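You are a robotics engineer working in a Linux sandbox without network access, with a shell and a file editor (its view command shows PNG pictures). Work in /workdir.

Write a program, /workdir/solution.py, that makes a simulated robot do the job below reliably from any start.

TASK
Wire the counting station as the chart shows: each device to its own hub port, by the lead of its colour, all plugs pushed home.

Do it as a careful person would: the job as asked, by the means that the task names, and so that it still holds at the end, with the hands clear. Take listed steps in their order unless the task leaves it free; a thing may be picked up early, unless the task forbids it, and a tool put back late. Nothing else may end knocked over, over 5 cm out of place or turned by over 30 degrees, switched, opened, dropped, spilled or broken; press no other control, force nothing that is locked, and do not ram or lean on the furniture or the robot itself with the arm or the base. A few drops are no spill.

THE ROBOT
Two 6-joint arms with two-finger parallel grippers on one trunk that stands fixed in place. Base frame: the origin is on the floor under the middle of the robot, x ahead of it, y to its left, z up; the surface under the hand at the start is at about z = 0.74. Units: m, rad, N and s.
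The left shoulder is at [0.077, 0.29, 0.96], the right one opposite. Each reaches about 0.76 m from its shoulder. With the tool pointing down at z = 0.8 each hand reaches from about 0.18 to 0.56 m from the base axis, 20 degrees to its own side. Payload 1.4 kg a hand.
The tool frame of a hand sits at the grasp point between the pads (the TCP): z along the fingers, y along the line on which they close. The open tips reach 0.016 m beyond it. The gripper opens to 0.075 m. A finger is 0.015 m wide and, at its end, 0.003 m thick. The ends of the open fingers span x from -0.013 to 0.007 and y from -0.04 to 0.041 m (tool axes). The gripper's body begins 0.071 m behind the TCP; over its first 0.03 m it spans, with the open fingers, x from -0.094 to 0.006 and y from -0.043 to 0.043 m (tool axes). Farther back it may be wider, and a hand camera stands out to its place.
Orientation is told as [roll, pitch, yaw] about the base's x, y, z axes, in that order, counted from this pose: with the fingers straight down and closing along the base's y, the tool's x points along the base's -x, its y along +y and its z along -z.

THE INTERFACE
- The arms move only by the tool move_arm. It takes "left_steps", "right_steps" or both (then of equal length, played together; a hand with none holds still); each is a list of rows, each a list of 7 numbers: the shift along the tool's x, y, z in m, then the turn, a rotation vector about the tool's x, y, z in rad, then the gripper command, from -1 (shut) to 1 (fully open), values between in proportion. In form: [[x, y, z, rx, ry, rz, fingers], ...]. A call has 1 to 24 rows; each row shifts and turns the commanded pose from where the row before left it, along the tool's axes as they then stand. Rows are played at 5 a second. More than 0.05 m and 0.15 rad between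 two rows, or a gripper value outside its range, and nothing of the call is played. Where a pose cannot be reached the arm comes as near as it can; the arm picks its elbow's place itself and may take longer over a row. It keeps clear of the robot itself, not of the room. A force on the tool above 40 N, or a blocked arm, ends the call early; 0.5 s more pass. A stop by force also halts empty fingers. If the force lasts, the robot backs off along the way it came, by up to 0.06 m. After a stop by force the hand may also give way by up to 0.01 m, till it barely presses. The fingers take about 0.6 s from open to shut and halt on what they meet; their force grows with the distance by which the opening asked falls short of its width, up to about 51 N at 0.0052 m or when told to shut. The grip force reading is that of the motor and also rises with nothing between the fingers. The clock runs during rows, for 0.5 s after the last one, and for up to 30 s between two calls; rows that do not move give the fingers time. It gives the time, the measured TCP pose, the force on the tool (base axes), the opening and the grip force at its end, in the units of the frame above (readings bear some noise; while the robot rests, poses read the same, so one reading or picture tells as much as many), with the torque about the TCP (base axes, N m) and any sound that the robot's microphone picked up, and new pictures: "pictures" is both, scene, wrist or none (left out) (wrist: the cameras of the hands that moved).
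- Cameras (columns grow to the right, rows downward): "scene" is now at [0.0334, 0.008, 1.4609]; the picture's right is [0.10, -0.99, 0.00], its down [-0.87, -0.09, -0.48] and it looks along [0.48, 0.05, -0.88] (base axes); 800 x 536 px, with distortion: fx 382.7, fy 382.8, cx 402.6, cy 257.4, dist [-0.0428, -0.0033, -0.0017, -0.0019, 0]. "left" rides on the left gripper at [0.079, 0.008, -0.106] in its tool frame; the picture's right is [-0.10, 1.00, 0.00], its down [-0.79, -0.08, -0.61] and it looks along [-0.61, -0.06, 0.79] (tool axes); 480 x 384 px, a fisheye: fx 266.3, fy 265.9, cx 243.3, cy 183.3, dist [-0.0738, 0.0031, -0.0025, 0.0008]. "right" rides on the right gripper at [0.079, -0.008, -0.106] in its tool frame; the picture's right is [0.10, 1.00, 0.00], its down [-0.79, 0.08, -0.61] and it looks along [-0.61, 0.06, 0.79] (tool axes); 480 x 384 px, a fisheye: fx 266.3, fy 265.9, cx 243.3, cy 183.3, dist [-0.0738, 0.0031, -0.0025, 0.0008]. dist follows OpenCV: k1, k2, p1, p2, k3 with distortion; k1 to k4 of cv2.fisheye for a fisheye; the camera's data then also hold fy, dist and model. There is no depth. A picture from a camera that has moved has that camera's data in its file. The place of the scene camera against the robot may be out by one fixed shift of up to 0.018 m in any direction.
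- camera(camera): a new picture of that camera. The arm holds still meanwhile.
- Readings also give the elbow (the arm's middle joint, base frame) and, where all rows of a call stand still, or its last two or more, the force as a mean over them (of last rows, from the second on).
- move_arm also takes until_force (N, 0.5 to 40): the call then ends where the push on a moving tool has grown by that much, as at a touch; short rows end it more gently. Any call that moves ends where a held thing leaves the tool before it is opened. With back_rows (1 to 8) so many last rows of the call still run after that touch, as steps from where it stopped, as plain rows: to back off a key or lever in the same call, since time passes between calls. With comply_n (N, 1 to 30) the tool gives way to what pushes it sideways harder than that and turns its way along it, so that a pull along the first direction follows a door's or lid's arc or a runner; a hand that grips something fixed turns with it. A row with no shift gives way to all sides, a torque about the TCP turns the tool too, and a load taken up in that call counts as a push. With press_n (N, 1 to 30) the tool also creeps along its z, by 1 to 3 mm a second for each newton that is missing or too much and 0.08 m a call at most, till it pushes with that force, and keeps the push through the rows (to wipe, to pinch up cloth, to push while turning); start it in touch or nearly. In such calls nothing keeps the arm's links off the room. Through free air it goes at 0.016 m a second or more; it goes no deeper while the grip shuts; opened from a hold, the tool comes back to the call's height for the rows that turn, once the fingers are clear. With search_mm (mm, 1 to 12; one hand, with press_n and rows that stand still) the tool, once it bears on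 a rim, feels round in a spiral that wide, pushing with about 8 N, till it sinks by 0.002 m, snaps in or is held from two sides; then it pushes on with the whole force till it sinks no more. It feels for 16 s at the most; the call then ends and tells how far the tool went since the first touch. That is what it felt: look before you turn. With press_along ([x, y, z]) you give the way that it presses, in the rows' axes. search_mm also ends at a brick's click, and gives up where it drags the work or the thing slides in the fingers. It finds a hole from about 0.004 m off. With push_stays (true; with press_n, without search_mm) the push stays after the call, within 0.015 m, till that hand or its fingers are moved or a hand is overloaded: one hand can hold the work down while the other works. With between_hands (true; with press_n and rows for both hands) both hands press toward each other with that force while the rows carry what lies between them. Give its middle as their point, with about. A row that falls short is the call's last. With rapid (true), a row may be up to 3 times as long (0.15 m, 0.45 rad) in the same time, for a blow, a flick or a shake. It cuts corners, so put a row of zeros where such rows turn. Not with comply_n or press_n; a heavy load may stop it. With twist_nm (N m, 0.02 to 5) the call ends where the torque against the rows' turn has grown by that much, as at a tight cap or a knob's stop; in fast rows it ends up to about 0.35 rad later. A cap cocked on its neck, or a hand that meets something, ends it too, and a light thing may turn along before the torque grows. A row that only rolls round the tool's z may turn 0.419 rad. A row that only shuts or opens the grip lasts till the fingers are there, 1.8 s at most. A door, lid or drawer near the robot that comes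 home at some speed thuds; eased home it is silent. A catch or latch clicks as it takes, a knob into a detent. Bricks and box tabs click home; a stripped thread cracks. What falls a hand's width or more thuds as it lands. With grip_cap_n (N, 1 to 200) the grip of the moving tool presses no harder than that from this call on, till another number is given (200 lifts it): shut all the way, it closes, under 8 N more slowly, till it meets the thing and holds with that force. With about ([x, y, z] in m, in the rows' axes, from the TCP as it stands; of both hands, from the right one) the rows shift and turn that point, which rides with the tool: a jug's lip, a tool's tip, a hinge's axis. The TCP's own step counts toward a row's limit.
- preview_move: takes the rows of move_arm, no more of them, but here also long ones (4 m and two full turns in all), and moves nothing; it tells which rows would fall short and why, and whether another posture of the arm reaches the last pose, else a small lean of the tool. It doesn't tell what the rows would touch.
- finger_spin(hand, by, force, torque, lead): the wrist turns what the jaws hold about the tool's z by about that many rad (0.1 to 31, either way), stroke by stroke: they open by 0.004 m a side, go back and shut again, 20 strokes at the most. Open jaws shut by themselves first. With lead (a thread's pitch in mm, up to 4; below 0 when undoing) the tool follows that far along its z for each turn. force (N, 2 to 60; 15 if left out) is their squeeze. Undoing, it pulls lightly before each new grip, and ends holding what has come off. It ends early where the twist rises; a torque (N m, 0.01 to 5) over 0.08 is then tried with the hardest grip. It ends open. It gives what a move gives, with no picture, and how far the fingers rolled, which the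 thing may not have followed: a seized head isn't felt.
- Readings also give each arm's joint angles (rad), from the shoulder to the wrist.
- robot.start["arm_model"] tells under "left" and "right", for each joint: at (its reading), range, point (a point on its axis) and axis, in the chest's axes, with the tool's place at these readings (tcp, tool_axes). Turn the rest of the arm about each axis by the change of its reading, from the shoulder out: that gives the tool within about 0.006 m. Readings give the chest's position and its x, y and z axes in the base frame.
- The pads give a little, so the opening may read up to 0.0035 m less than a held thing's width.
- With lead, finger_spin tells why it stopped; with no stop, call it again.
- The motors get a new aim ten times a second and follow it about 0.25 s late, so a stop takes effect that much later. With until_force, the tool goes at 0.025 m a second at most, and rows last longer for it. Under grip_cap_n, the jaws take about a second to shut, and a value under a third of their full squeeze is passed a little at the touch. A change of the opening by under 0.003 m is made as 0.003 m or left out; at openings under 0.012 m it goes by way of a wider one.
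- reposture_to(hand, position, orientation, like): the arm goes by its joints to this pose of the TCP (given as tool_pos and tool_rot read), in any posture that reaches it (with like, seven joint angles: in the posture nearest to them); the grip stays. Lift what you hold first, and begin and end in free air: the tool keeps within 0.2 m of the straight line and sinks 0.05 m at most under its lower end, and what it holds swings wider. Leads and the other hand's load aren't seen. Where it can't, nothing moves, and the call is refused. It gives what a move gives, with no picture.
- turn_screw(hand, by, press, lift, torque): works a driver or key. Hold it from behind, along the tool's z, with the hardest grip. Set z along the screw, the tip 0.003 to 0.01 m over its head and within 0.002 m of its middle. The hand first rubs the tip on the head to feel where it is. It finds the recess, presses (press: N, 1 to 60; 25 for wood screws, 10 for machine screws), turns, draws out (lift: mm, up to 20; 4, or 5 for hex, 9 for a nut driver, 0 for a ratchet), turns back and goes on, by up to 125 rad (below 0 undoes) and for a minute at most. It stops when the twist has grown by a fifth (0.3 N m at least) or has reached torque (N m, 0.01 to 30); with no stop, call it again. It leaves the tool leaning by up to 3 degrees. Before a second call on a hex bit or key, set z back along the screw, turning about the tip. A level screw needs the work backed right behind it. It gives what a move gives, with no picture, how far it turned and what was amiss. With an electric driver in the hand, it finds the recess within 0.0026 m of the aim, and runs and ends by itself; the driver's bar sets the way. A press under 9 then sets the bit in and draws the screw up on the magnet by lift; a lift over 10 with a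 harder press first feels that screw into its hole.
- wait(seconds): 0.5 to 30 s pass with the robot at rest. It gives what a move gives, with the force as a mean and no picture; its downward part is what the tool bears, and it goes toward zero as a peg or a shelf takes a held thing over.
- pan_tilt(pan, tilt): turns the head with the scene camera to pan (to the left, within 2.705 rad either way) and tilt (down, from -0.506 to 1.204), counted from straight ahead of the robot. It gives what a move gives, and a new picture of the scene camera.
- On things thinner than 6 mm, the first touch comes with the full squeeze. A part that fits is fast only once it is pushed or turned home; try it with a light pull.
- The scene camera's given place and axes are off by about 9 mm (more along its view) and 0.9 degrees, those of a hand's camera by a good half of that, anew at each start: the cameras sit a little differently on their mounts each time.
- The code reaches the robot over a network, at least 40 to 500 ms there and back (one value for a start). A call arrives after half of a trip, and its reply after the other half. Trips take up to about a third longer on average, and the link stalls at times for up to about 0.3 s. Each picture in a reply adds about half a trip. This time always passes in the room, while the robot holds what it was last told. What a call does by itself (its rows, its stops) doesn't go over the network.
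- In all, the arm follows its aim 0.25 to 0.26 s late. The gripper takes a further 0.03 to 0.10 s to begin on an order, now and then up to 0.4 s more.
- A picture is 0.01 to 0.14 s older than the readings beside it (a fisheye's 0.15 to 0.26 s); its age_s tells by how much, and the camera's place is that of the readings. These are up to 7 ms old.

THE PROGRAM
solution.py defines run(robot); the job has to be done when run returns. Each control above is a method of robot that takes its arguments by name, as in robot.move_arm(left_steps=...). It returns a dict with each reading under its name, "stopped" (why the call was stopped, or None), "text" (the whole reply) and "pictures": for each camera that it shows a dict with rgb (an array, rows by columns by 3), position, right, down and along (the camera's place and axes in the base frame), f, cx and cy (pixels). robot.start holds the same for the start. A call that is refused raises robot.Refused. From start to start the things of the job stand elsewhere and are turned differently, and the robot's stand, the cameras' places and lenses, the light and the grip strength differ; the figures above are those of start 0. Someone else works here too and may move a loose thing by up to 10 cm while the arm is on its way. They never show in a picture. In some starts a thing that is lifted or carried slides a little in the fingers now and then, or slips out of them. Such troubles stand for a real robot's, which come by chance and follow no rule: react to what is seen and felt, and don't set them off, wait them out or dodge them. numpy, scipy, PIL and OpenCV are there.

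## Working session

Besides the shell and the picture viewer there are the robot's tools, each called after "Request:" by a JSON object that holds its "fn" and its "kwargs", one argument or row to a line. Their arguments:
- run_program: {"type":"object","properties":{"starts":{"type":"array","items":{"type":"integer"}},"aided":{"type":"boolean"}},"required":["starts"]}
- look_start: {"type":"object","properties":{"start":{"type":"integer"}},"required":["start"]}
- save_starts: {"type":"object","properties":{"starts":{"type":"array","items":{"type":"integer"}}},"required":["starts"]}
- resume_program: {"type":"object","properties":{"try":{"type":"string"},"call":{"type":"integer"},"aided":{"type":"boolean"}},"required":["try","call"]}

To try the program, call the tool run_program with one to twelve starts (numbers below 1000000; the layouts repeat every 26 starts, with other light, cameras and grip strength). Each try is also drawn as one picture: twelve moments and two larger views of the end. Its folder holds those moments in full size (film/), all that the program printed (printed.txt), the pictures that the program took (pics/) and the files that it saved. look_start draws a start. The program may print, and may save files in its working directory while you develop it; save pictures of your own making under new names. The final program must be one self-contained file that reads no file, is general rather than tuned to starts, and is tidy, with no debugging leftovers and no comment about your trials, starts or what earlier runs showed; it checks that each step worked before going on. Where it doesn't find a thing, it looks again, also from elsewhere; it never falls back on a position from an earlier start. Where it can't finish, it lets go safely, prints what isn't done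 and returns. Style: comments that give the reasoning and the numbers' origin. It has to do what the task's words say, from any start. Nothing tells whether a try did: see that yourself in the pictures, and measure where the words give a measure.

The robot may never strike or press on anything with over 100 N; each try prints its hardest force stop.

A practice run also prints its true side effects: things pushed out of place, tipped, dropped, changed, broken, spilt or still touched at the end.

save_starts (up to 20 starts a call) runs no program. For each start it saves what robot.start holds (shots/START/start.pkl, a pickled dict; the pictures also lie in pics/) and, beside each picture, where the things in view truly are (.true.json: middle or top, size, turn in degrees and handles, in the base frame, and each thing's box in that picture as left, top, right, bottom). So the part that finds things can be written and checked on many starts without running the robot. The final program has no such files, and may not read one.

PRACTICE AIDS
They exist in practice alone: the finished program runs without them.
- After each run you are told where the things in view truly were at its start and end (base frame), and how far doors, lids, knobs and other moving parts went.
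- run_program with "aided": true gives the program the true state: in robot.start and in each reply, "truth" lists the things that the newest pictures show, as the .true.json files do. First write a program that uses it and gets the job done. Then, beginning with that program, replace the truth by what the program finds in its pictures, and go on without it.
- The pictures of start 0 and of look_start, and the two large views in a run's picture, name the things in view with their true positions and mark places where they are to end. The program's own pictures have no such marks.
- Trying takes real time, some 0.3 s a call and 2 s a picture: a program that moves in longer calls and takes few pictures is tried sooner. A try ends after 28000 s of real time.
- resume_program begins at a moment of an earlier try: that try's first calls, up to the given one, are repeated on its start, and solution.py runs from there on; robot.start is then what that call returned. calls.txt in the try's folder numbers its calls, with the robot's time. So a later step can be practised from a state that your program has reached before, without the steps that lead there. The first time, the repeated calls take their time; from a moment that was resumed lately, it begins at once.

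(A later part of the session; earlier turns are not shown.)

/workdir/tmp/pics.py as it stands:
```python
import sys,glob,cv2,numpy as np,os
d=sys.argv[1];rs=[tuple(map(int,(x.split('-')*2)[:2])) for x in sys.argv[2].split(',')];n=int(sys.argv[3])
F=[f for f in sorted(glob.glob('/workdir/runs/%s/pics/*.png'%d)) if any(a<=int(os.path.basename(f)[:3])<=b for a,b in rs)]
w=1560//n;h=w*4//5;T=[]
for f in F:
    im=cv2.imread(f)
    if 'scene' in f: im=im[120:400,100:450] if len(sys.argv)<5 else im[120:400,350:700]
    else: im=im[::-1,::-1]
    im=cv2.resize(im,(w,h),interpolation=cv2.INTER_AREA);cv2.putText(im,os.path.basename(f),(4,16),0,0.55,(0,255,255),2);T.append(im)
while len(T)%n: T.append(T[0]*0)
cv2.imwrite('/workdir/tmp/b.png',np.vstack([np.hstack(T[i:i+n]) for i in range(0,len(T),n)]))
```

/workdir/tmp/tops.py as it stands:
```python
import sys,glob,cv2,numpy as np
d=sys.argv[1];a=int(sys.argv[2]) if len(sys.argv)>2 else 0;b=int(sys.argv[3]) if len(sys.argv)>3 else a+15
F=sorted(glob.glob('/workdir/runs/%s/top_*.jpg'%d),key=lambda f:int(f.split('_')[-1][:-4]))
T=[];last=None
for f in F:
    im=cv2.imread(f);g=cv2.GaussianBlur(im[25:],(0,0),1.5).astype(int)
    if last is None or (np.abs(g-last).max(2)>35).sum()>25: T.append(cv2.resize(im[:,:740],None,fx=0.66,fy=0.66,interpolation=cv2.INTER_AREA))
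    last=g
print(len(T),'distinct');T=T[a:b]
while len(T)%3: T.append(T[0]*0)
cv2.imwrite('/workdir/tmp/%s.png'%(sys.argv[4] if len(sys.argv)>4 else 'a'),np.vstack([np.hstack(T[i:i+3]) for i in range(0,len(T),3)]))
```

View /workdir/tmp/b.png

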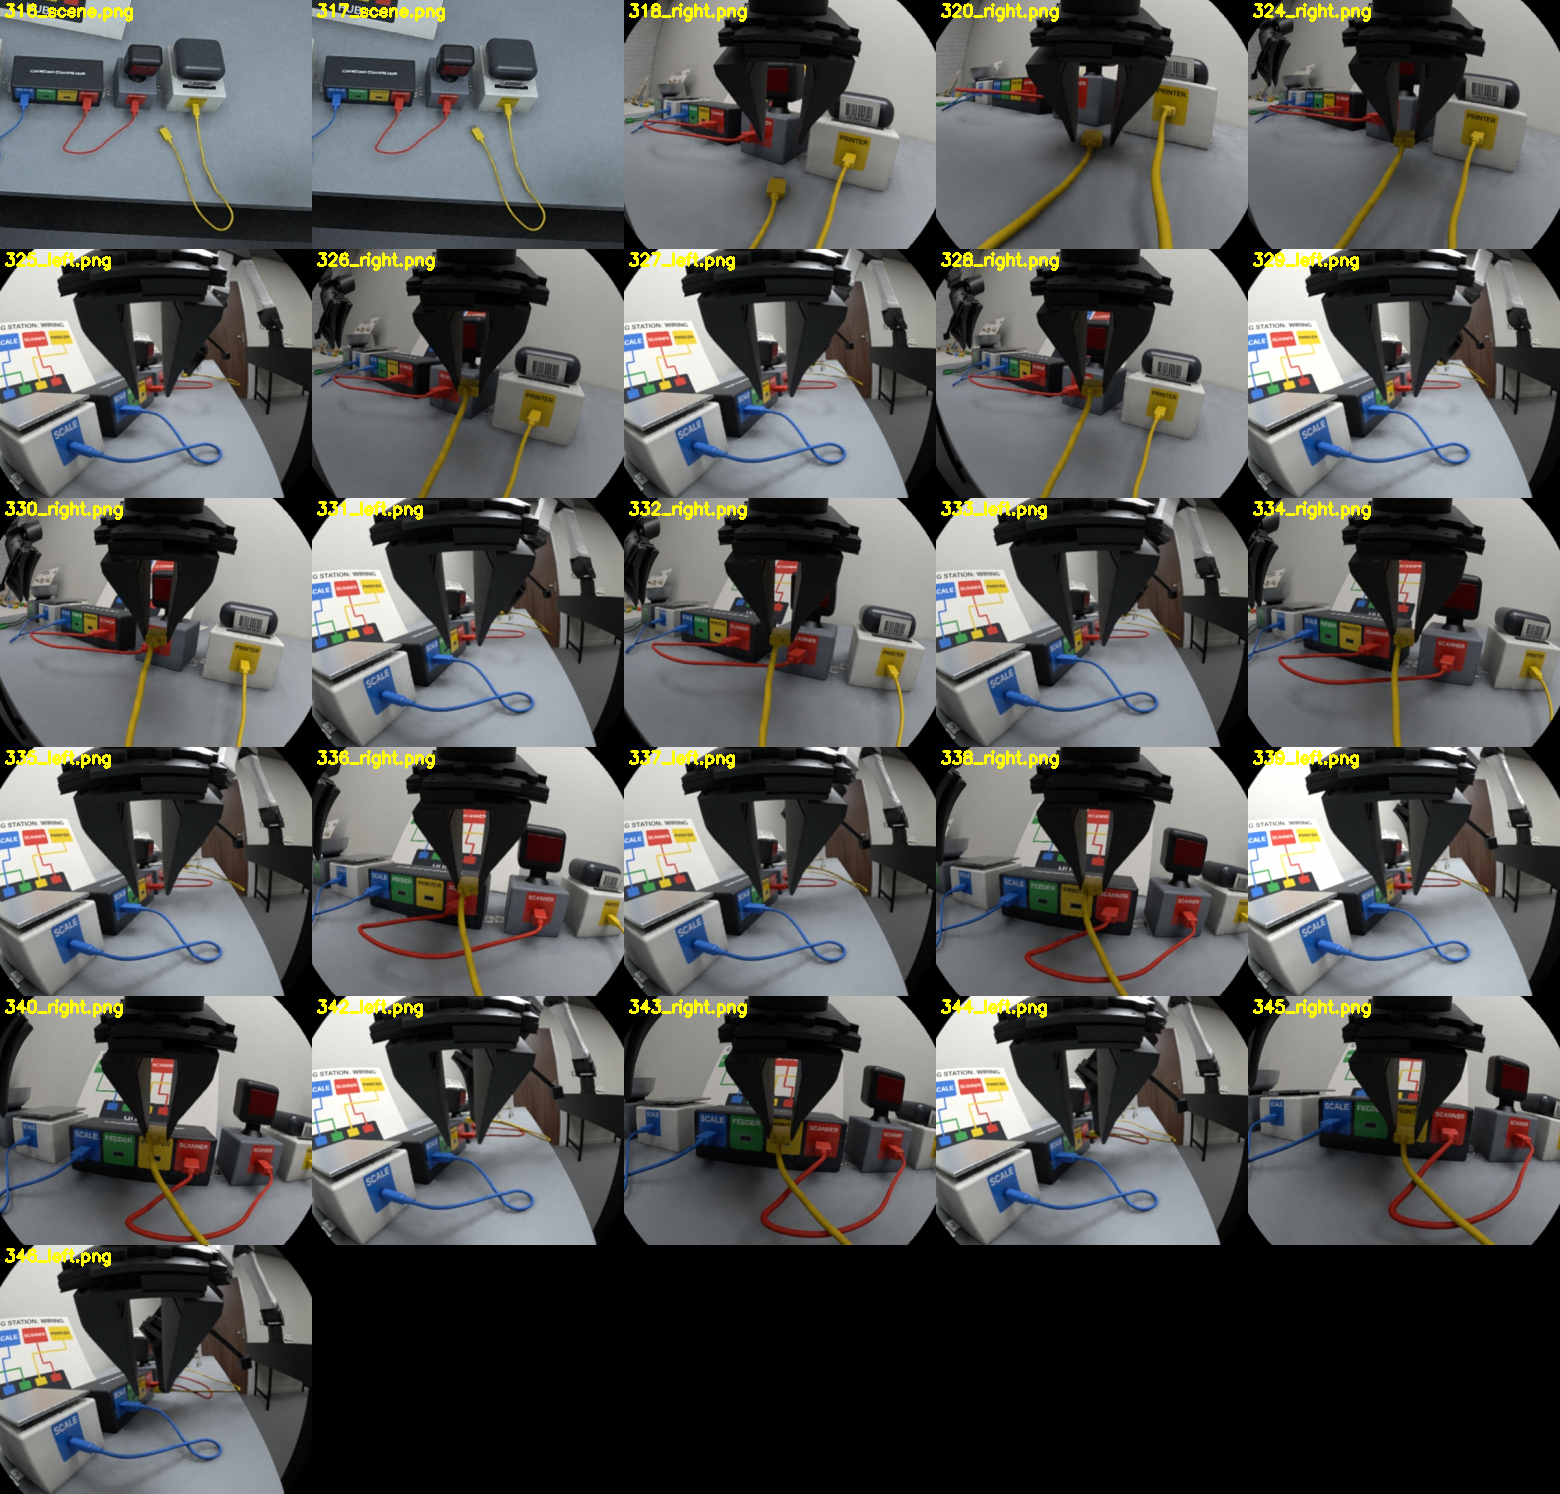

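```bash
cd /workdir; python3 tmp/tops.py 048_start77777; python3 tmp/pics.py 048_start77777 172-187,203-210 4 r
```

```text
15 distinct
```

View /workdir/tmp/a.png

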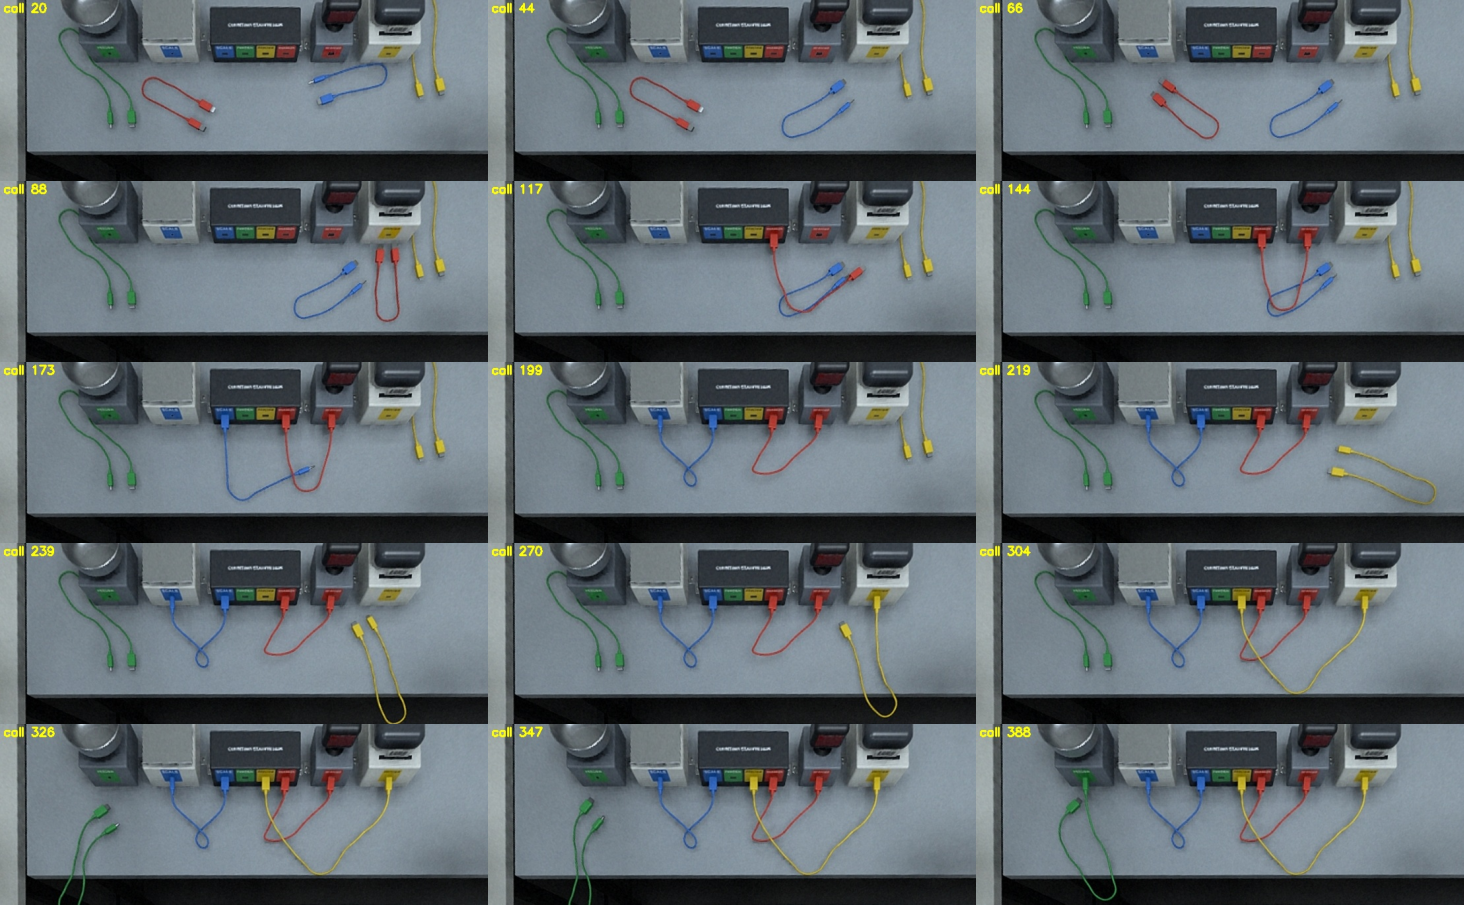

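View /workdir/tmp/b.png

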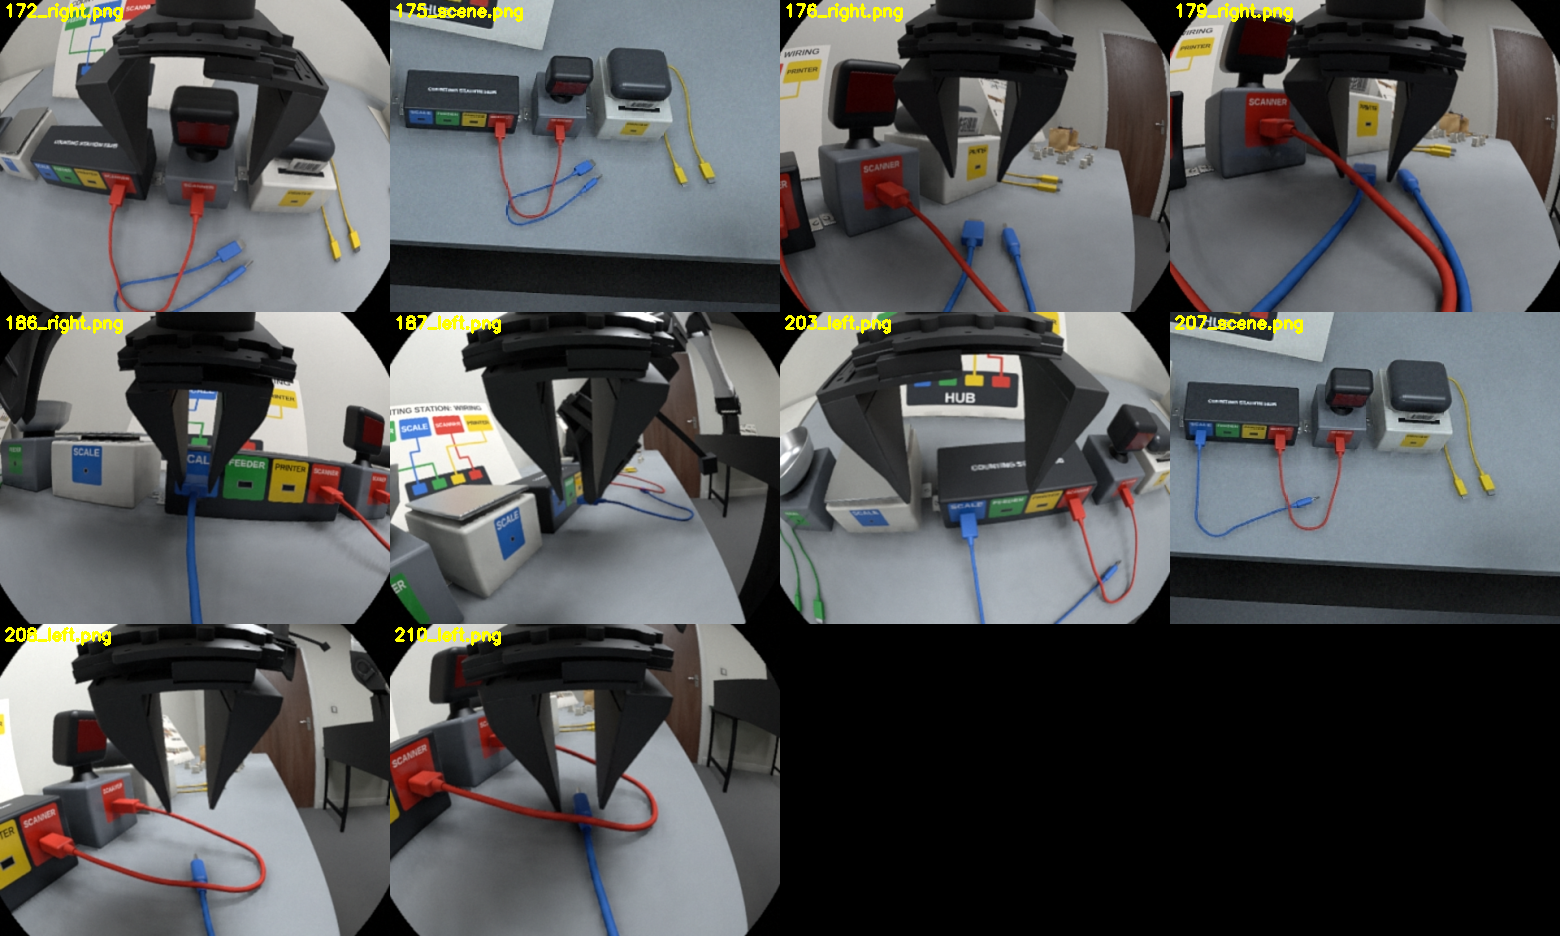

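```bash
cd /workdir; cat dev/p3_plug.py
```

```text
# ---------------------------------------------------------------------------
# Plugs. A plug's frame lies in the middle of its body's front, which is flush
# with the device once it is home; x runs along the metal tip, z is up in the port.
# ---------------------------------------------------------------------------
BODY, CONE = 0.028, 0.009    # lengths of every plug's body and of the cone behind it
LYING_SPREAD = [0.004, 0.004, 0.001, 0.01, 0.03, 0.1]   # how far off a silhouette's match leaves a plug's pose


class Shape:
    """A rounded body with a metal tip before it and a cone for the cable behind it (sizes in mm)."""

    def __init__(self, width, height, corner, tip, tip_width, tip_height):
        self.width, self.height, self.tip = np.array([width, height, tip]) / 1000
        self.round = width == height
        angles = np.radians([a + 90 * quarter for quarter in range(4) for a in (0, 30, 60, 90)])
        ring = np.c_[np.cos(angles), np.sin(angles)]
        centres = np.repeat([[1, 1], [-1, 1], [-1, -1], [1, -1]], 4, 0) * [width / 2 - corner, height / 2 - corner]
        self.body = np.array([[x, *point] for bend in np.radians([0, 45, 90])
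                              for x in (corner * (np.sin(bend) - 1), corner * (1 - np.sin(bend)) - 1000 * BODY)
                              for point in centres + ring * corner * np.cos(bend)]) / 1000
        self.cone = np.array([[x, *(point * radius)] for point in ring
                              for x, radius in ((-BODY, 0.004), (-BODY - CONE, 0.0026))])
        self.cable = np.array([[x, *(point * radius)] for point in ring
                               for x, radius in ((-BODY - CONE, 0.0023), (-BODY - CONE - 0.012, 0.005))])
        self.stub = np.array([[x, *(point * 0.0018)] for point in ring for x in (-BODY - CONE, -BODY - CONE - 0.014)])
        self.metal = np.array([[x, y * tip_width / 2, z * tip_height / 2]
                               for x in (0, tip) for y in (1, -1) for z in (1, -1)]) / 1000
        self.middle = np.array([-BODY / 2, 0, 0])

    def extent(self, angle):
        """Its size across, in a direction that is rolled by this angle from its width."""
        return self.width if self.round else self.width * abs(np.cos(angle)) + self.height * abs(np.sin(angle))


SHAPES = {"flat": Shape(16.8, 9.4, 1.9, 9, 12, 4.5), "square": Shape(14.8, 11.9, 1.9, 13, 12, 8),
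          "slim": Shape(12.7, 7.8, 1.6, 7, 8.3, 2.6), "barrel": Shape(10.7, 10.7, 3.5, 9, 5.5, 5.5),
          "jack": Shape(9.7, 9.7, 3.1, 14, 3.5, 3.5)}


def hull(pixels):
    """Indices of the convex outline of these pixels."""
    return cv2.convexHull(pixels.astype(np.float32), returnPoints=False)[:, 0]


def depth_inside(pixels, outline):
    """How far inside the convex outline of a set of points each pixel is; below 0 outside."""
    corners = outline[hull(outline)]
    sides = unit(np.roll(corners, -1, 0) - corners)
    gaps = pixels[:, None] - corners
    return (sides[:, 0] * gaps[..., 1] - sides[:, 1] * gaps[..., 0]).min(1)


def paint(canvas, pixels, value=1.0):
    cv2.fillConvexPoly(canvas, np.round(pixels[hull(pixels)] * 16).astype(np.int32), value, cv2.LINE_8, 4)


class Plug:
    def __init__(self, colour, kind, frame, shape=None):
        self.colour, self.kind, self.frame = colour, kind, frame
        self.shape = shape or SHAPES[kind]
        self.fill = self.score = 0.0    # share and area (mm2) of its silhouette that showed its colour
        self.match = self.support = 0.0     # share and number of its outline's points that the last picture bore out

    @property
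    def middle(self):
        return apply(self.frame, self.shape.middle)

    @property
    def roll(self):
        """How far it is rolled about its length."""
        return 0.0 if self.shape.round else np.arctan2(self.frame[2, 1], self.frame[2, 2])

    @property
    def footprint(self):
        """The outline of its body and cone on the table, in mm."""
        points = 1000 * apply(self.frame, np.r_[self.shape.body, self.shape.cone])[:, :2]
        return points[hull(points)].astype(np.float32)

    def silhouette(self, view, margin):
        canvas = np.zeros(view.value.shape, np.float32)
        for part in (self.shape.body, self.shape.cone, self.shape.stub):
            paint(canvas, view.project(apply(self.frame, part)))
        return cv2.dilate(canvas, np.ones((2 * margin + 1,) * 2))

    def coloured(self, view):
        """The share of its silhouette that shows its colour."""
        silhouette = self.silhouette(view, 0)
        return (silhouette * view.masks[self.colour]).sum() / (silhouette.sum() + 1)

    def outline(self, view):
        """Points of the plug's frame on its coloured outline, with their pixels and outward normals."""
        shape = self.shape
        body, cone, cable, metal = (view.project(apply(self.frame, part))
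                                    for part in (shape.body, shape.cone, shape.cable, shape.metal))
        from_front = apply(inverse(self.frame), view.pose[:3, 3])[0] > 0
        found = []
        for part, pixels, covers in ((shape.body, body, [cone, cable] + [metal] * bool(from_front)),
                                     (shape.cone, cone, [body, cable])):
            order = hull(pixels)
            order = np.r_[order, order[0]]
            sides = np.diff(pixels[order], axis=0)
            run = np.r_[0, np.cumsum(np.linalg.norm(sides, axis=1))]
            stations = np.arange(0.5, run[-1], 1.5)
            points = np.stack([np.interp(stations, run, column) for column in part[order].T], 1)
            at = view.project(apply(self.frame, points))
            normals = unit(sides[np.searchsorted(run, stations) - 1])[:, ::-1] * [1, -1]
            free = np.all([depth_inside(at, cover) < -1.2 for cover in covers], axis=0)
            found.append((points[free], at[free], normals[free]))
        return [np.concatenate(columns) for columns in zip(*found)]

    def moved(self, frame):
        return Plug(self.colour, self.kind, frame)

    def fit(self, view, spread, reaches=(5, 3, 2, 2), pivot=None, hidden=None):
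        """Refine the pose on the colour's edges; spread is its doubt, as a twist of the pivot's frame."""
        expected = pose(euler(0, 0, heading(self.frame)), self.middle) if pivot is None else pivot
        centre, prior = inverse(self.frame) @ expected, np.diag(np.asarray(spread, float) ** -2)
        for reach in reaches:
            points, pixels, normals = self.outline(view)
            shown = np.ones(len(pixels), bool) if hidden is None else sample(hidden, pixels) < 0.5
            found = view.edges(self.colour, pixels, normals, reach)
            good = np.isfinite(found) & shown
            if good.sum() < 8:
                self.match = self.support = 0.0
                return self
            points, normals = apply(inverse(centre), points[good]), normals[good]
            targets = pixels[good] + found[good, None] * normals
            for _ in range(2):
                now = self.frame @ centre
                jacobian, miss = slopes(lambda twist: (
                    (view.project(apply(now @ twist_pose(twist), points)) - targets) * normals).sum(1), TWIST_STEPS)
                weight = 1 / (1 + (miss / (0.3 * reach)) ** 2) / 0.7 ** 2
                step = -np.linalg.solve(jacobian.T @ (weight[:, None] * jacobian) + prior,
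                                        jacobian.T @ (weight * miss) + prior @ pose_twist(inverse(expected) @ now))
                self.frame = now @ twist_pose(step) @ inverse(centre)
        self.support = np.exp(-((miss + jacobian @ step) / 0.9) ** 2).sum()
        self.match = self.support / shown.sum()
        if self.frame[2, 2] < 0:    # every plug here also fits upside down, so its upper side counts as its top
            self.frame = self.frame @ pose(turn([np.pi, 0, 0]))
        return self

    def fit_lying(self, view, doubt, hidden=None):
        """The best fit near this plug's place, whose doubt is one length, or one along the plug and one across it.

        Its springy cable may hold its back up or keep it rolled.
        """
        spread = [*np.broadcast_to(doubt, 2), 0.001, 0.01 if self.shape.round else 0.12, 0.08, 0.08]

        def trial(roll, angle=0.0, lift=0.0):
            level = lying(self.colour, self.kind, self.middle, heading(self.frame), roll).frame
            nose = pose(euler(0, 0, heading(level)), level[:3, 3] * [1, 1, 0])
            return (self.moved(nose @ pose(turn([0, angle, 0]), [0, 0, lift]) @ inverse(nose) @ level)
                    .fit(view, spread, pivot=nose @ shift(0, 0, lift), hidden=hidden))

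        def best(fits):
            return max(fits, key=lambda plug: plug.match - 25 * plug.middle[2])     # in doubt, it lies low

        rolled = best(map(trial, (0,) if self.shape.round else (0, 0.3, -0.3, 0.7, -0.7, 1.15, -1.15, np.pi / 2)))
        return best([rolled] + [trial(roll, *pitched) for roll in {0, rolled.roll}
                                for pitched in ((0.14, 0), (0.28, 0), (0.42, 0.002), (-0.14, 0.004))])

    def found_again(self, view, hidden=None):
        """As fit_lying, for a plug whose place is known to half a centimetre only."""
        plug = self.fit_lying(view, 0.004, hidden)
        if plug.match > 0.75:
            return plug
        return max((self.moved(shift(x, y, 0) @ self.frame).fit_lying(view, 0.003, hidden)
                    for x, y in product((-0.005, 0, 0.005), repeat=2)), key=lambda plug: plug.match)


class Pair(Plug):
    """A lead's two plugs side by side. A hand can take them as one, so that no end is left to swing about."""

    def __init__(self, plugs):
        axes = euler(0, 0, heading(plugs[0].frame + plugs[1].frame))
        (x0, y0, _), (x1, y1, _) = (plug.middle @ axes for plug in plugs)
        sides = [y + side * plug.shape.extent(plug.roll) / 2 for y, plug in zip((y0, y1), plugs) for side in (1, -1)]
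        frame = pose(axes, axes @ [(x0 + x1 + BODY) / 2, (min(sides) + max(sides)) / 2, 0.005])
        super().__init__(plugs[0].colour, "pair", frame, Shape(1000 * np.ptp(sides), 10, 2, 0, 0, 0))
        self.plugs, self.gap = plugs, np.ptp(sorted(sides)[1:3])
        self.match = min(plug.match for plug in plugs)
        # The fingers must pass on both sides, and then have both bodies between their pads.
        self.tidy = (self.shape.width < OPEN_WIDTH - 0.006 and abs(x0 - x1) < 0.014
                     and abs(wrap(heading(plugs[0].frame) - heading(plugs[1].frame))) < 0.8)

    def coloured(self, view):
        return min(plug.coloured(view) for plug in self.plugs)

    def covers(self, view, hidden):
        """For each plug, what hides its outline: its mate, where the two are close."""
        return [np.maximum(hidden, mate.silhouette(view, 1) * (self.gap < 0.006)) for mate in self.plugs[::-1]]

    def fit_lying(self, view, doubt, hidden=0):
        return Pair([plug.fit_lying(view, doubt, cover) for plug, cover in zip(self.plugs, self.covers(view, hidden))])

    def found_again(self, view, hidden=0):
        return Pair([plug.found_again(view, cover) for plug, cover in zip(self.plugs, self.covers(view, hidden))])

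    def squeezed(self, frame):
        """The pair as it lies once the fingers have pushed it together at this frame."""
        left, right = sorted(self.plugs, key=lambda plug: -plug.middle @ self.frame[:3, 1])
        return side_by_side(self.colour, (left.kind, right.kind), apply(frame, self.shape.middle), heading(frame))


def lying(colour, kind, middle, yaw, roll=0.0):
    shape = SHAPES[kind]
    frame = pose(euler(roll, 0, yaw), [middle[0], middle[1], shape.extent(np.pi / 2 - roll) / 2])
    return Plug(colour, kind, frame @ shift(*-shape.middle))


def side_by_side(colour, kinds, middle, yaw):
    """Two plugs, from the left, as they lie when a hand has let go of them: their cables spring them 2 mm apart."""
    offsets = SHAPES[kinds[1]].width / 2 + 0.001, -SHAPES[kinds[0]].width / 2 - 0.001
    left = euler(0, 0, yaw)[:, 1]
    return Pair([lying(colour, kind, middle + left * offset, yaw) for kind, offset in zip(kinds, offsets)])


def device_mask(view):
    """The pixels that show devices above a lying plug's height: their labels have the plugs' colours."""
    rows, columns = view.value.shape
    rays = view.rays(np.stack(np.meshgrid(np.arange(0.5, columns, 2), np.arange(0.5, rows, 2)), -1))
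    hit = np.zeros(len(rays), bool)
    for x0, x1, y0, y1, z0, z1, _ in DEVICES:
        a, b = ((corner - view.pose[:3, 3]) / rays for corner in ([x0, y0, max(z0, 0.012)], [x1, y1, z1]))
        hit |= np.maximum(np.minimum(a, b).max(1), 0) < np.maximum(a, b).min(1)
    return cv2.resize(hit.reshape(rows // 2, -1).astype(np.float32), (columns, rows))


def search(view, colour, kinds, hidden, area):
    """Every reading of what may be a plug of this colour in an area (x from, x to, y from, y to)."""
    # Its colour speaks for a plug, grey against it; what is hidden or shows another lead says nothing.
    signed = (view.masks[colour] + sum(view.masks.values()) - 1).clip(max=1) * (1 - hidden)
    # Seen from above in 2 mm cells, a plug is a spot that is thicker than the 4 mm cable.
    grid = np.stack(np.meshgrid(np.arange(area[0], area[1], 0.002), np.arange(area[2], area[3], 0.002), [0.005]), -1)
    grid = grid[:, :, 0]
    thickness = cv2.GaussianBlur(sample(np.maximum(signed, 0), view.project(grid)), (0, 0), 2.2)
    found = []
    for _ in range(6):
        peak = np.unravel_index(thickness.argmax(), thickness.shape)
        if thickness[peak] < 0.5:
            break
        thickness[np.linalg.norm(grid - grid[peak], axis=2) < 0.016] = 0
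        found += match_at(view, signed, colour, kinds, grid[peak])
    return [plug for plug in found if plug.fill > 0.5 and plug.match > 0.4 and plug.middle[0] > area[0]]


def share_out(readings, kinds):
    """One plug of each kind, each in a place of its own, such that they explain the most."""
    def worth(plugs):
        plugs = [plug for plug in plugs if plug]
        shared = cv2.intersectConvexConvex(*(plug.footprint for plug in plugs))[0] if len(plugs) == 2 else 0
        return sum(plug.score for plug in plugs) - 3 * shared

    choices = product(*[[None] + [plug for plug in readings if plug.kind == kind] for kind in kinds])
    return dict(zip(kinds, max(choices, key=worth)))


def match_at(view, signed, colour, kinds, spot):
    """For each kind and way of lying, the plug near the spot whose silhouette covers the most colour."""
    centre = view.project(spot)
    scale = np.linalg.norm(view.project(spot + 0.001 * view.pose[:3, 0]) - centre)      # px for a mm
    zoom, half, slack = 1.5 / scale, 68, 15     # work at 1.5 px for a mm
    patch = cv2.warpAffine(signed, np.c_[zoom * np.eye(2), half + slack - zoom * centre], (2 * (half + slack) + 1,) * 2)

    def laid(way, middle, yaw):
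        if way[1] in SHAPES:
            return side_by_side(colour, way, middle, yaw).plugs
        return [lying(colour, way[0], middle, yaw, way[1])]

    def trial(way, middle, yaw):
        plugs = laid(way, middle, yaw)
        level = plugs[0].middle[2]
        origin = view.project([*middle[:2], level])
        canvas = np.zeros((2 * half + 1,) * 2, np.float32)
        for plug in plugs:
            # The cone and the first of the cable tell the back from the front.
            for part, weight in ((plug.shape.stub, 0.6), (plug.shape.cone, 1), (plug.shape.body, 1)):
                paint(canvas, (view.project(apply(plug.frame, part)) - origin) * zoom + half, weight)
        _, covered, _, at = cv2.minMaxLoc(cv2.matchTemplate(patch, canvas, cv2.TM_CCORR))
        return covered, covered / canvas.sum(), view.on_level(centre + (np.array(at) - slack) / zoom, level)[0], yaw

    # One plug lies flat or on edge; or the two lie side by side and look like one spot.
    ways = [(kind, roll) for kind in kinds for roll in (0, np.pi / 2)[:2 - SHAPES[kind].round]]
    found = []
    for way in ways + list(permutations(kinds, 2)):
        rough = max((trial(way, spot, yaw) for yaw in np.radians(np.arange(0, 360, 15))), key=lambda result: result[0])
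        for back in (0, np.pi):
            covered, fill, middle, yaw = max((trial(way, rough[2], rough[3] + back + change)
                                              for change in (-0.12, 0, 0.12)), key=lambda result: result[0])
            plugs = laid(way, middle, yaw)
            if len(plugs) == 2 and fill < 0.65:
                continue
            for plug, cover in zip(plugs, Pair(plugs).covers(view, 0) if len(plugs) == 2 else [None]):
                share = plug.shape.width / sum(other.shape.width for other in plugs)
                plug.fit(view, LYING_SPREAD, (3, 2, 2), hidden=cover)
                # Standing on edge is the rarer way to lie, so it has to be clearly better.
                worth = (0.6 + 0.4 * plug.match) * (1 - 0.06 * (abs(plug.roll) > 1))
                plug.fill, plug.score = fill, share * covered / 1.5 ** 2 * worth
                found.append(plug)
    return found
```

```bash
cd /workdir; grep -n -B7 -A3 "Setback" runs/048_start124/log.txt | cut -c1-190 | head -70; grep -n -A40 "Setback" runs/048_start124/log.txt | tail -42 | cut -c1-190; python3 tmp/tops.py 048_start124
```

```text
85- 170   397    ! move_arm None snap []
86- 176   410   inspect 1 x 0.0 m0.98 marks 267
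87- 179   416 SURVEY home [1, 2, 5, 6]
88- 179   416   sees radi yellow flat( -49,-483,-146) s555 f0.82 m0.94 yellow slim( -73,-443,-146) s428 f0.80 m0.93
89- 181   426   hover yellow flat( -45,-485,-148) s0 f0.00 m0.95 tilt 1 off [ 3.7 -2.1  0.4] marks 0
90- 181   426   hover yellow slim^6( -71,-445,-148) s0 f0.00 m0.96 tilt 1 off [ 1.9 -1.6  0.6] marks 0
91- 181   426   pair yellow pair( -57,-466,-148) s0 f0.00 m0.95 w 62.9 gap 32.7 True
92:Setback: the lead is not where it was seen
93- 184   432 SURVEY home [1, 2, 5, 6]
94- 184   432   sees radi yellow flat( -49,-483,-146) s548 f0.80 m0.95 yellow slim( -72,-443,-146) s424 f0.81 m0.85
95- 186   442   hover yellow flat( -45,-485,-148) s0 f0.00 m0.94 tilt 1 off [ 3.9 -1.1  0.3] marks 0
96- 186   442   hover yellow slim( -71,-444,-148) s0 f0.00 m0.97 tilt 1 off [ 1.7 -1.   0.3] marks 0
97- 186   442   pair yellow pair( -57,-465,-148) s0 f0.00 m0.94 w 63.1 gap 32.7 True
98:Setback: the lead is not where it was seen
99- 189   449 SURVEY home [1, 2, 5, 6]
100- 189   449   sees radi yellow flat( -49,-484,-147) s546 f0.80 m0.95 yellow slim( -72,-443,-146) s432 f0.80 m0.91
101- 191   459   hover yellow flat( -45,-485,-148) s0 f0.00 m0.94 tilt 0 off [ 3.8 -1.2  0.1] marks 0
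102- 191   459   hover yellow slim^6( -70,-444,-148) s0 f0.00 m0.95 tilt 2 off [ 1.5 -1.   1. ] marks 0
103- 191   459   pair yellow pair( -57,-465,-148) s0 f0.00 m0.94 w 63.3 gap 32.6 True
104:Setback: the lead is not where it was seen
105- 194   466 SURVEY home [1, 2, 5, 6]
106- 194   466   sees radi yellow flat( -49,-483,-146) s545 f0.80 m0.94 yellow slim( -72,-443,-146) s431 f0.81 m0.88
107- 196   476   hover yellow flat( -45,-485,-147) s0 f0.00 m0.93 tilt 2 off [ 4.  -1.2  0.5] marks 0
108- 196   476   hover yellow slim^5( -71,-444,-148) s0 f0.00 m0.95 tilt 1 off [ 1.6 -1.1  0.4] marks 0
109- 196   476   pair yellow pair( -57,-465,-148) s0 f0.00 m0.93 w 63.0 gap 32.7 True
110:Setback: the lead is not where it was seen
111- 199   483 SURVEY home [1, 2, 5, 6]
112- 199   483   sees radi yellow flat( -49,-483,-146) s551 f0.81 m0.94 yellow slim( -72,-443,-146) s426 f0.80 m0.86
113- 201   493   hover yellow flat( -45,-485,-148) s0 f0.00 m0.95 tilt 2 off [ 3.8 -1.2  0.6] marks 0
114- 201   493   hover yellow slim^5( -71,-444,-148) s0 f0.00 m0.95 tilt 2 off [ 1.5 -1.   0.8] marks 0
115- 201   493   pair yellow pair( -57,-465,-148) s0 f0.00 m0.95 w 62.9 gap 32.7 True
116:Setback: the lead is not where it was seen
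117- 204   500 SURVEY home [1, 2, 5, 6]
118- 204   500   sees radi yellow flat( -49,-484,-146) s546 f0.80 m0.94 yellow slim( -72,-443,-146) s437 f0.82 m0.88
119- 206   510   hover yellow flat^-9( -45,-485,-149) s0 f0.00 m0.94 tilt -4 off [ 4.  -1.4  0.3] marks 0
120- 206   510   hover yellow slim^6( -71,-444,-148) s0 f0.00 m0.94 tilt 2 off [ 1.5 -1.4  0.9] marks 0
121- 206   510   pair yellow pair( -57,-466,-148) s0 f0.00 m0.94 w 63.7 gap 32.2 True
122:Setback: the lead is not where it was seen
123- 209   518 SURVEY home [1, 2, 5, 6]
124- 209   518   sees radi yellow flat( -49,-483,-147) s545 f0.80 m0.94 yellow slim( -72,-443,-145) s424 f0.80 m0.90
125- 211   528   hover yellow flat( -45,-485,-147) s0 f0.00 m0.96 tilt 2 off [ 3.7 -1.4  0.5] marks 0
126- 211   528   hover yellow slim^5( -71,-444,-148) s0 f0.00 m0.95 tilt 3 off [ 1.9 -1.   1. ] marks 0
127- 211   528   pair yellow pair( -57,-465,-148) s0 f0.00 m0.95 w 63.1 gap 32.5 True
128:Setback: the lead is not where it was seen
129- 214   535 SURVEY home [1, 2, 5, 6]
130- 214   535   sees radi yellow flat( -49,-483,-146) s550 f0.81 m0.94 yellow slim( -72,-443,-146) s418 f0.79 m0.86
131- 214   535   detour right pitch 0 rev True lean 0 -> [ -70.3 -240.9   17. ] [  -0.     0.  -107.4]
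127- 211   528   pair yellow pair( -57,-465,-148) s0 f0.00 m0.95 w 63.1 gap 32.5 True
128:Setback: the lead is not where it was seen
129- 214   535 SURVEY home [1, 2, 5, 6]
130- 214   535   sees radi yellow flat( -49,-483,-146) s550 f0.81 m0.94 yellow slim( -72,-443,-146) s418 f0.79 m0.86
131- 214   535   detour right pitch 0 rev True lean 0 -> [ -70.3 -240.9   17. ] [  -0.     0.  -107.4]
132- 215   555   hover yellow slim^4( -73,-443,-148) s0 f0.00 m0.96 tilt -2 off [-0.3  0.1 -0.6] marks 175
133- 218   560   takefit slim along 0.0025 marks 135 m 0.94 loose 0.94 moved [-0.6 -0.1  0.6] [-0.6 -0.1  0.6] [(np.float64(0.94), 75)]
134- 222   566   takefit slim along 0.0025 marks 161 m 0.96 loose 0.96 moved [-0.5 -0.4 -0.4] [-0.5 -0.4 -0.4] [(np.float64(0.96), 72)]
135- 226   572   takefit slim along 0.0025 marks 157 m 0.96 loose 0.96 moved [ 0.5 -0.5  0.3] [ 0.5 -0.5  0.3] [(np.float64(0.96), 73)]
136- 228   577   took right pitch (0, True, 0) yellow slim^5( -73,-444,-148) s0 f0.00 m0.96 w 11.9 held [16.3  0.  15.7] [180.  -1.   0.] end in plug [-11.3   0.   -0.5]
137- 228   577   carry right slim [ -70.3 -240.9   32. ] [  -0.     0.  -107.4] (0.048, False)
138- 238   598 SURVEY home [1, 2, 5, 6]
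139- 238   598   sees radi yellow flat( -79,-506,-144) s566 f0.83 m0.89 yellow slim( -74,-243, 108) s353 f0.73 m0.92
140- 239   605   hover yellow slim( -75,-242, 109) s0 f0.00 m0.94 tilt -0 off [-0.7  1.   0.3] marks 64
141- 240   608   hover yellow slim( -75,-242, 109) s0 f0.00 m0.95 tilt -0 off [-0.   0.  -0.2] marks 71
142- 244   614   takefit slim along 0.0003 marks 55 m 0.86 loose 0.93 moved [-0.3 -0.3 -0.6] [ 0.9 -2.9  1.1] [(np.float64(0.86), 54)]
143- 246   619   took right pitch (-0.5, False, 0) yellow slim( -75,-242, 108) s0 f0.00 m0.86 w 11.8 held [-12.7   0.   22. ] [180.  -27.5 180. ] end in plug [-18.5   0.   -2.8]
144- 246   619   carry right slim [ -46.4 -290.4   47.7] [  0.  -27.5   0. ] (0.048, False)
145- 252   633     tip slim [-18.5  -1.1  -4.1] rpy [-0.1  5.1  0.3] m0.65 end [-19.1  -0.2] p-32.4 F [-0.  0.  1.] marks 120
146- 254   637     tip slim [-2.6  2.6  5.1] rpy [ 0.1 -2.9 -0.1] m0.80 end [-20.   -3.4] p-29.8 F [-0.  1.  0.] marks 108
147- 256   642     tip slim [ 2.2 -0.3 -0.6] rpy [ 0.  -0.3  0.2] m0.61 end [-20.   -3.2] p-29.5 F [-6.  0.  1.] marks 106
148- 256   642     push slim 12
149- 258   647     tip slim [ 3.9 -0.1 -0.5] rpy [ 0.1 -0.3  0.2] m0.60 end [-20.   -3.1] p-29.5 F [-2.  1. -1.] marks 109
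150- 258   647     push slim 19
151- 259   654    ! move_arm None snap []
152- 265   668   inspect 7 x 0.2 m0.84 marks 214
153- 268   671 SURVEY home [1, 2, 5, 6, 7]
154- 268   671   sees radi yellow flat( -84,-511,-141) s563 f0.82 m0.90
155- 268   671   detour right pitch -0.3 rev True lean 0 -> [ -69.8 -251.    17.8] [ -0.  -17.2 -93.2]
156- 269   693   hover yellow flat( -85,-513,-142) s0 f0.00 m0.96 tilt 0 off [-1.1 -2.3  0.3] marks 54
157- 272   698   takefit flat along 0.0025 marks 40 m 0.96 loose 0.96 moved [-1.1 -0.2 -0.1] [-1.1 -0.2 -0.1] [(np.float64(0.96), 62)]
158- 274   703   took right pitch (-0.3, True, 0) yellow flat( -86,-513,-142) s0 f0.00 m0.96 w 16.0 held [13.4  0.   6.7] [180.   18.7   0. ] end in plug [-10.9   0.   -6.1]
159- 274   703   carry right flat [ -69.8 -251.    32.8] [ -0.  -17.2 -93.2] (0.085, True)
160- 283   723 SURVEY home [1, 2, 5, 6, 7]
161- 283   723   sees radi yellow flat( -68,-255,  85) s470 f0.79 m0.80
162- 284   728   hover yellow flat( -69,-258,  86) s0 f0.00 m0.67 tilt 0 off [-0.9 -3.8  0.4] marks 100
163- 288   735   takefit flat along 0.0003 marks 64 m 0.80 loose 0.81 moved [-0.3 -0.1 -1.1] [-0.3 -1.1 -0.9] [(np.float64(0.8), 49)]
164- 290   741   took right pitch (-0.7, False, 0) yellow flat( -69,-259,  85) s0 f0.00 m0.80 w 15.7 held [-11.    0.   26.1] [180.  -39.4 180. ] end in plug [-18.8   0.   -2.4]
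165- 290   741   carry right flat [-52.1 -22.   47.1] [  0.  -39.4   0. ] (0.085, True)
166- 295   751     tip flat [-16.7  -0.8   4.4] rpy [-0.1  1.9  0.2] m0.84 end [-19.6  -3.8] p-41.1 F [ 1. -0.  1.] marks 175
167- 297   755     tip flat [-4.2  1.   1.9] rpy [ 0.2 -0.   0.2] m0.88 end [-20.8  -3.5] p-41.2 F [1. 0. 0.] marks 139
168- 299   760     tip flat [ 3.4 -0.3 -0.2] rpy [-0.3 -0.5 -0. ] m0.88 end [-20.9  -3.5] p-41.0 F [-7. -1.  0.] marks 122
13 distinct
```

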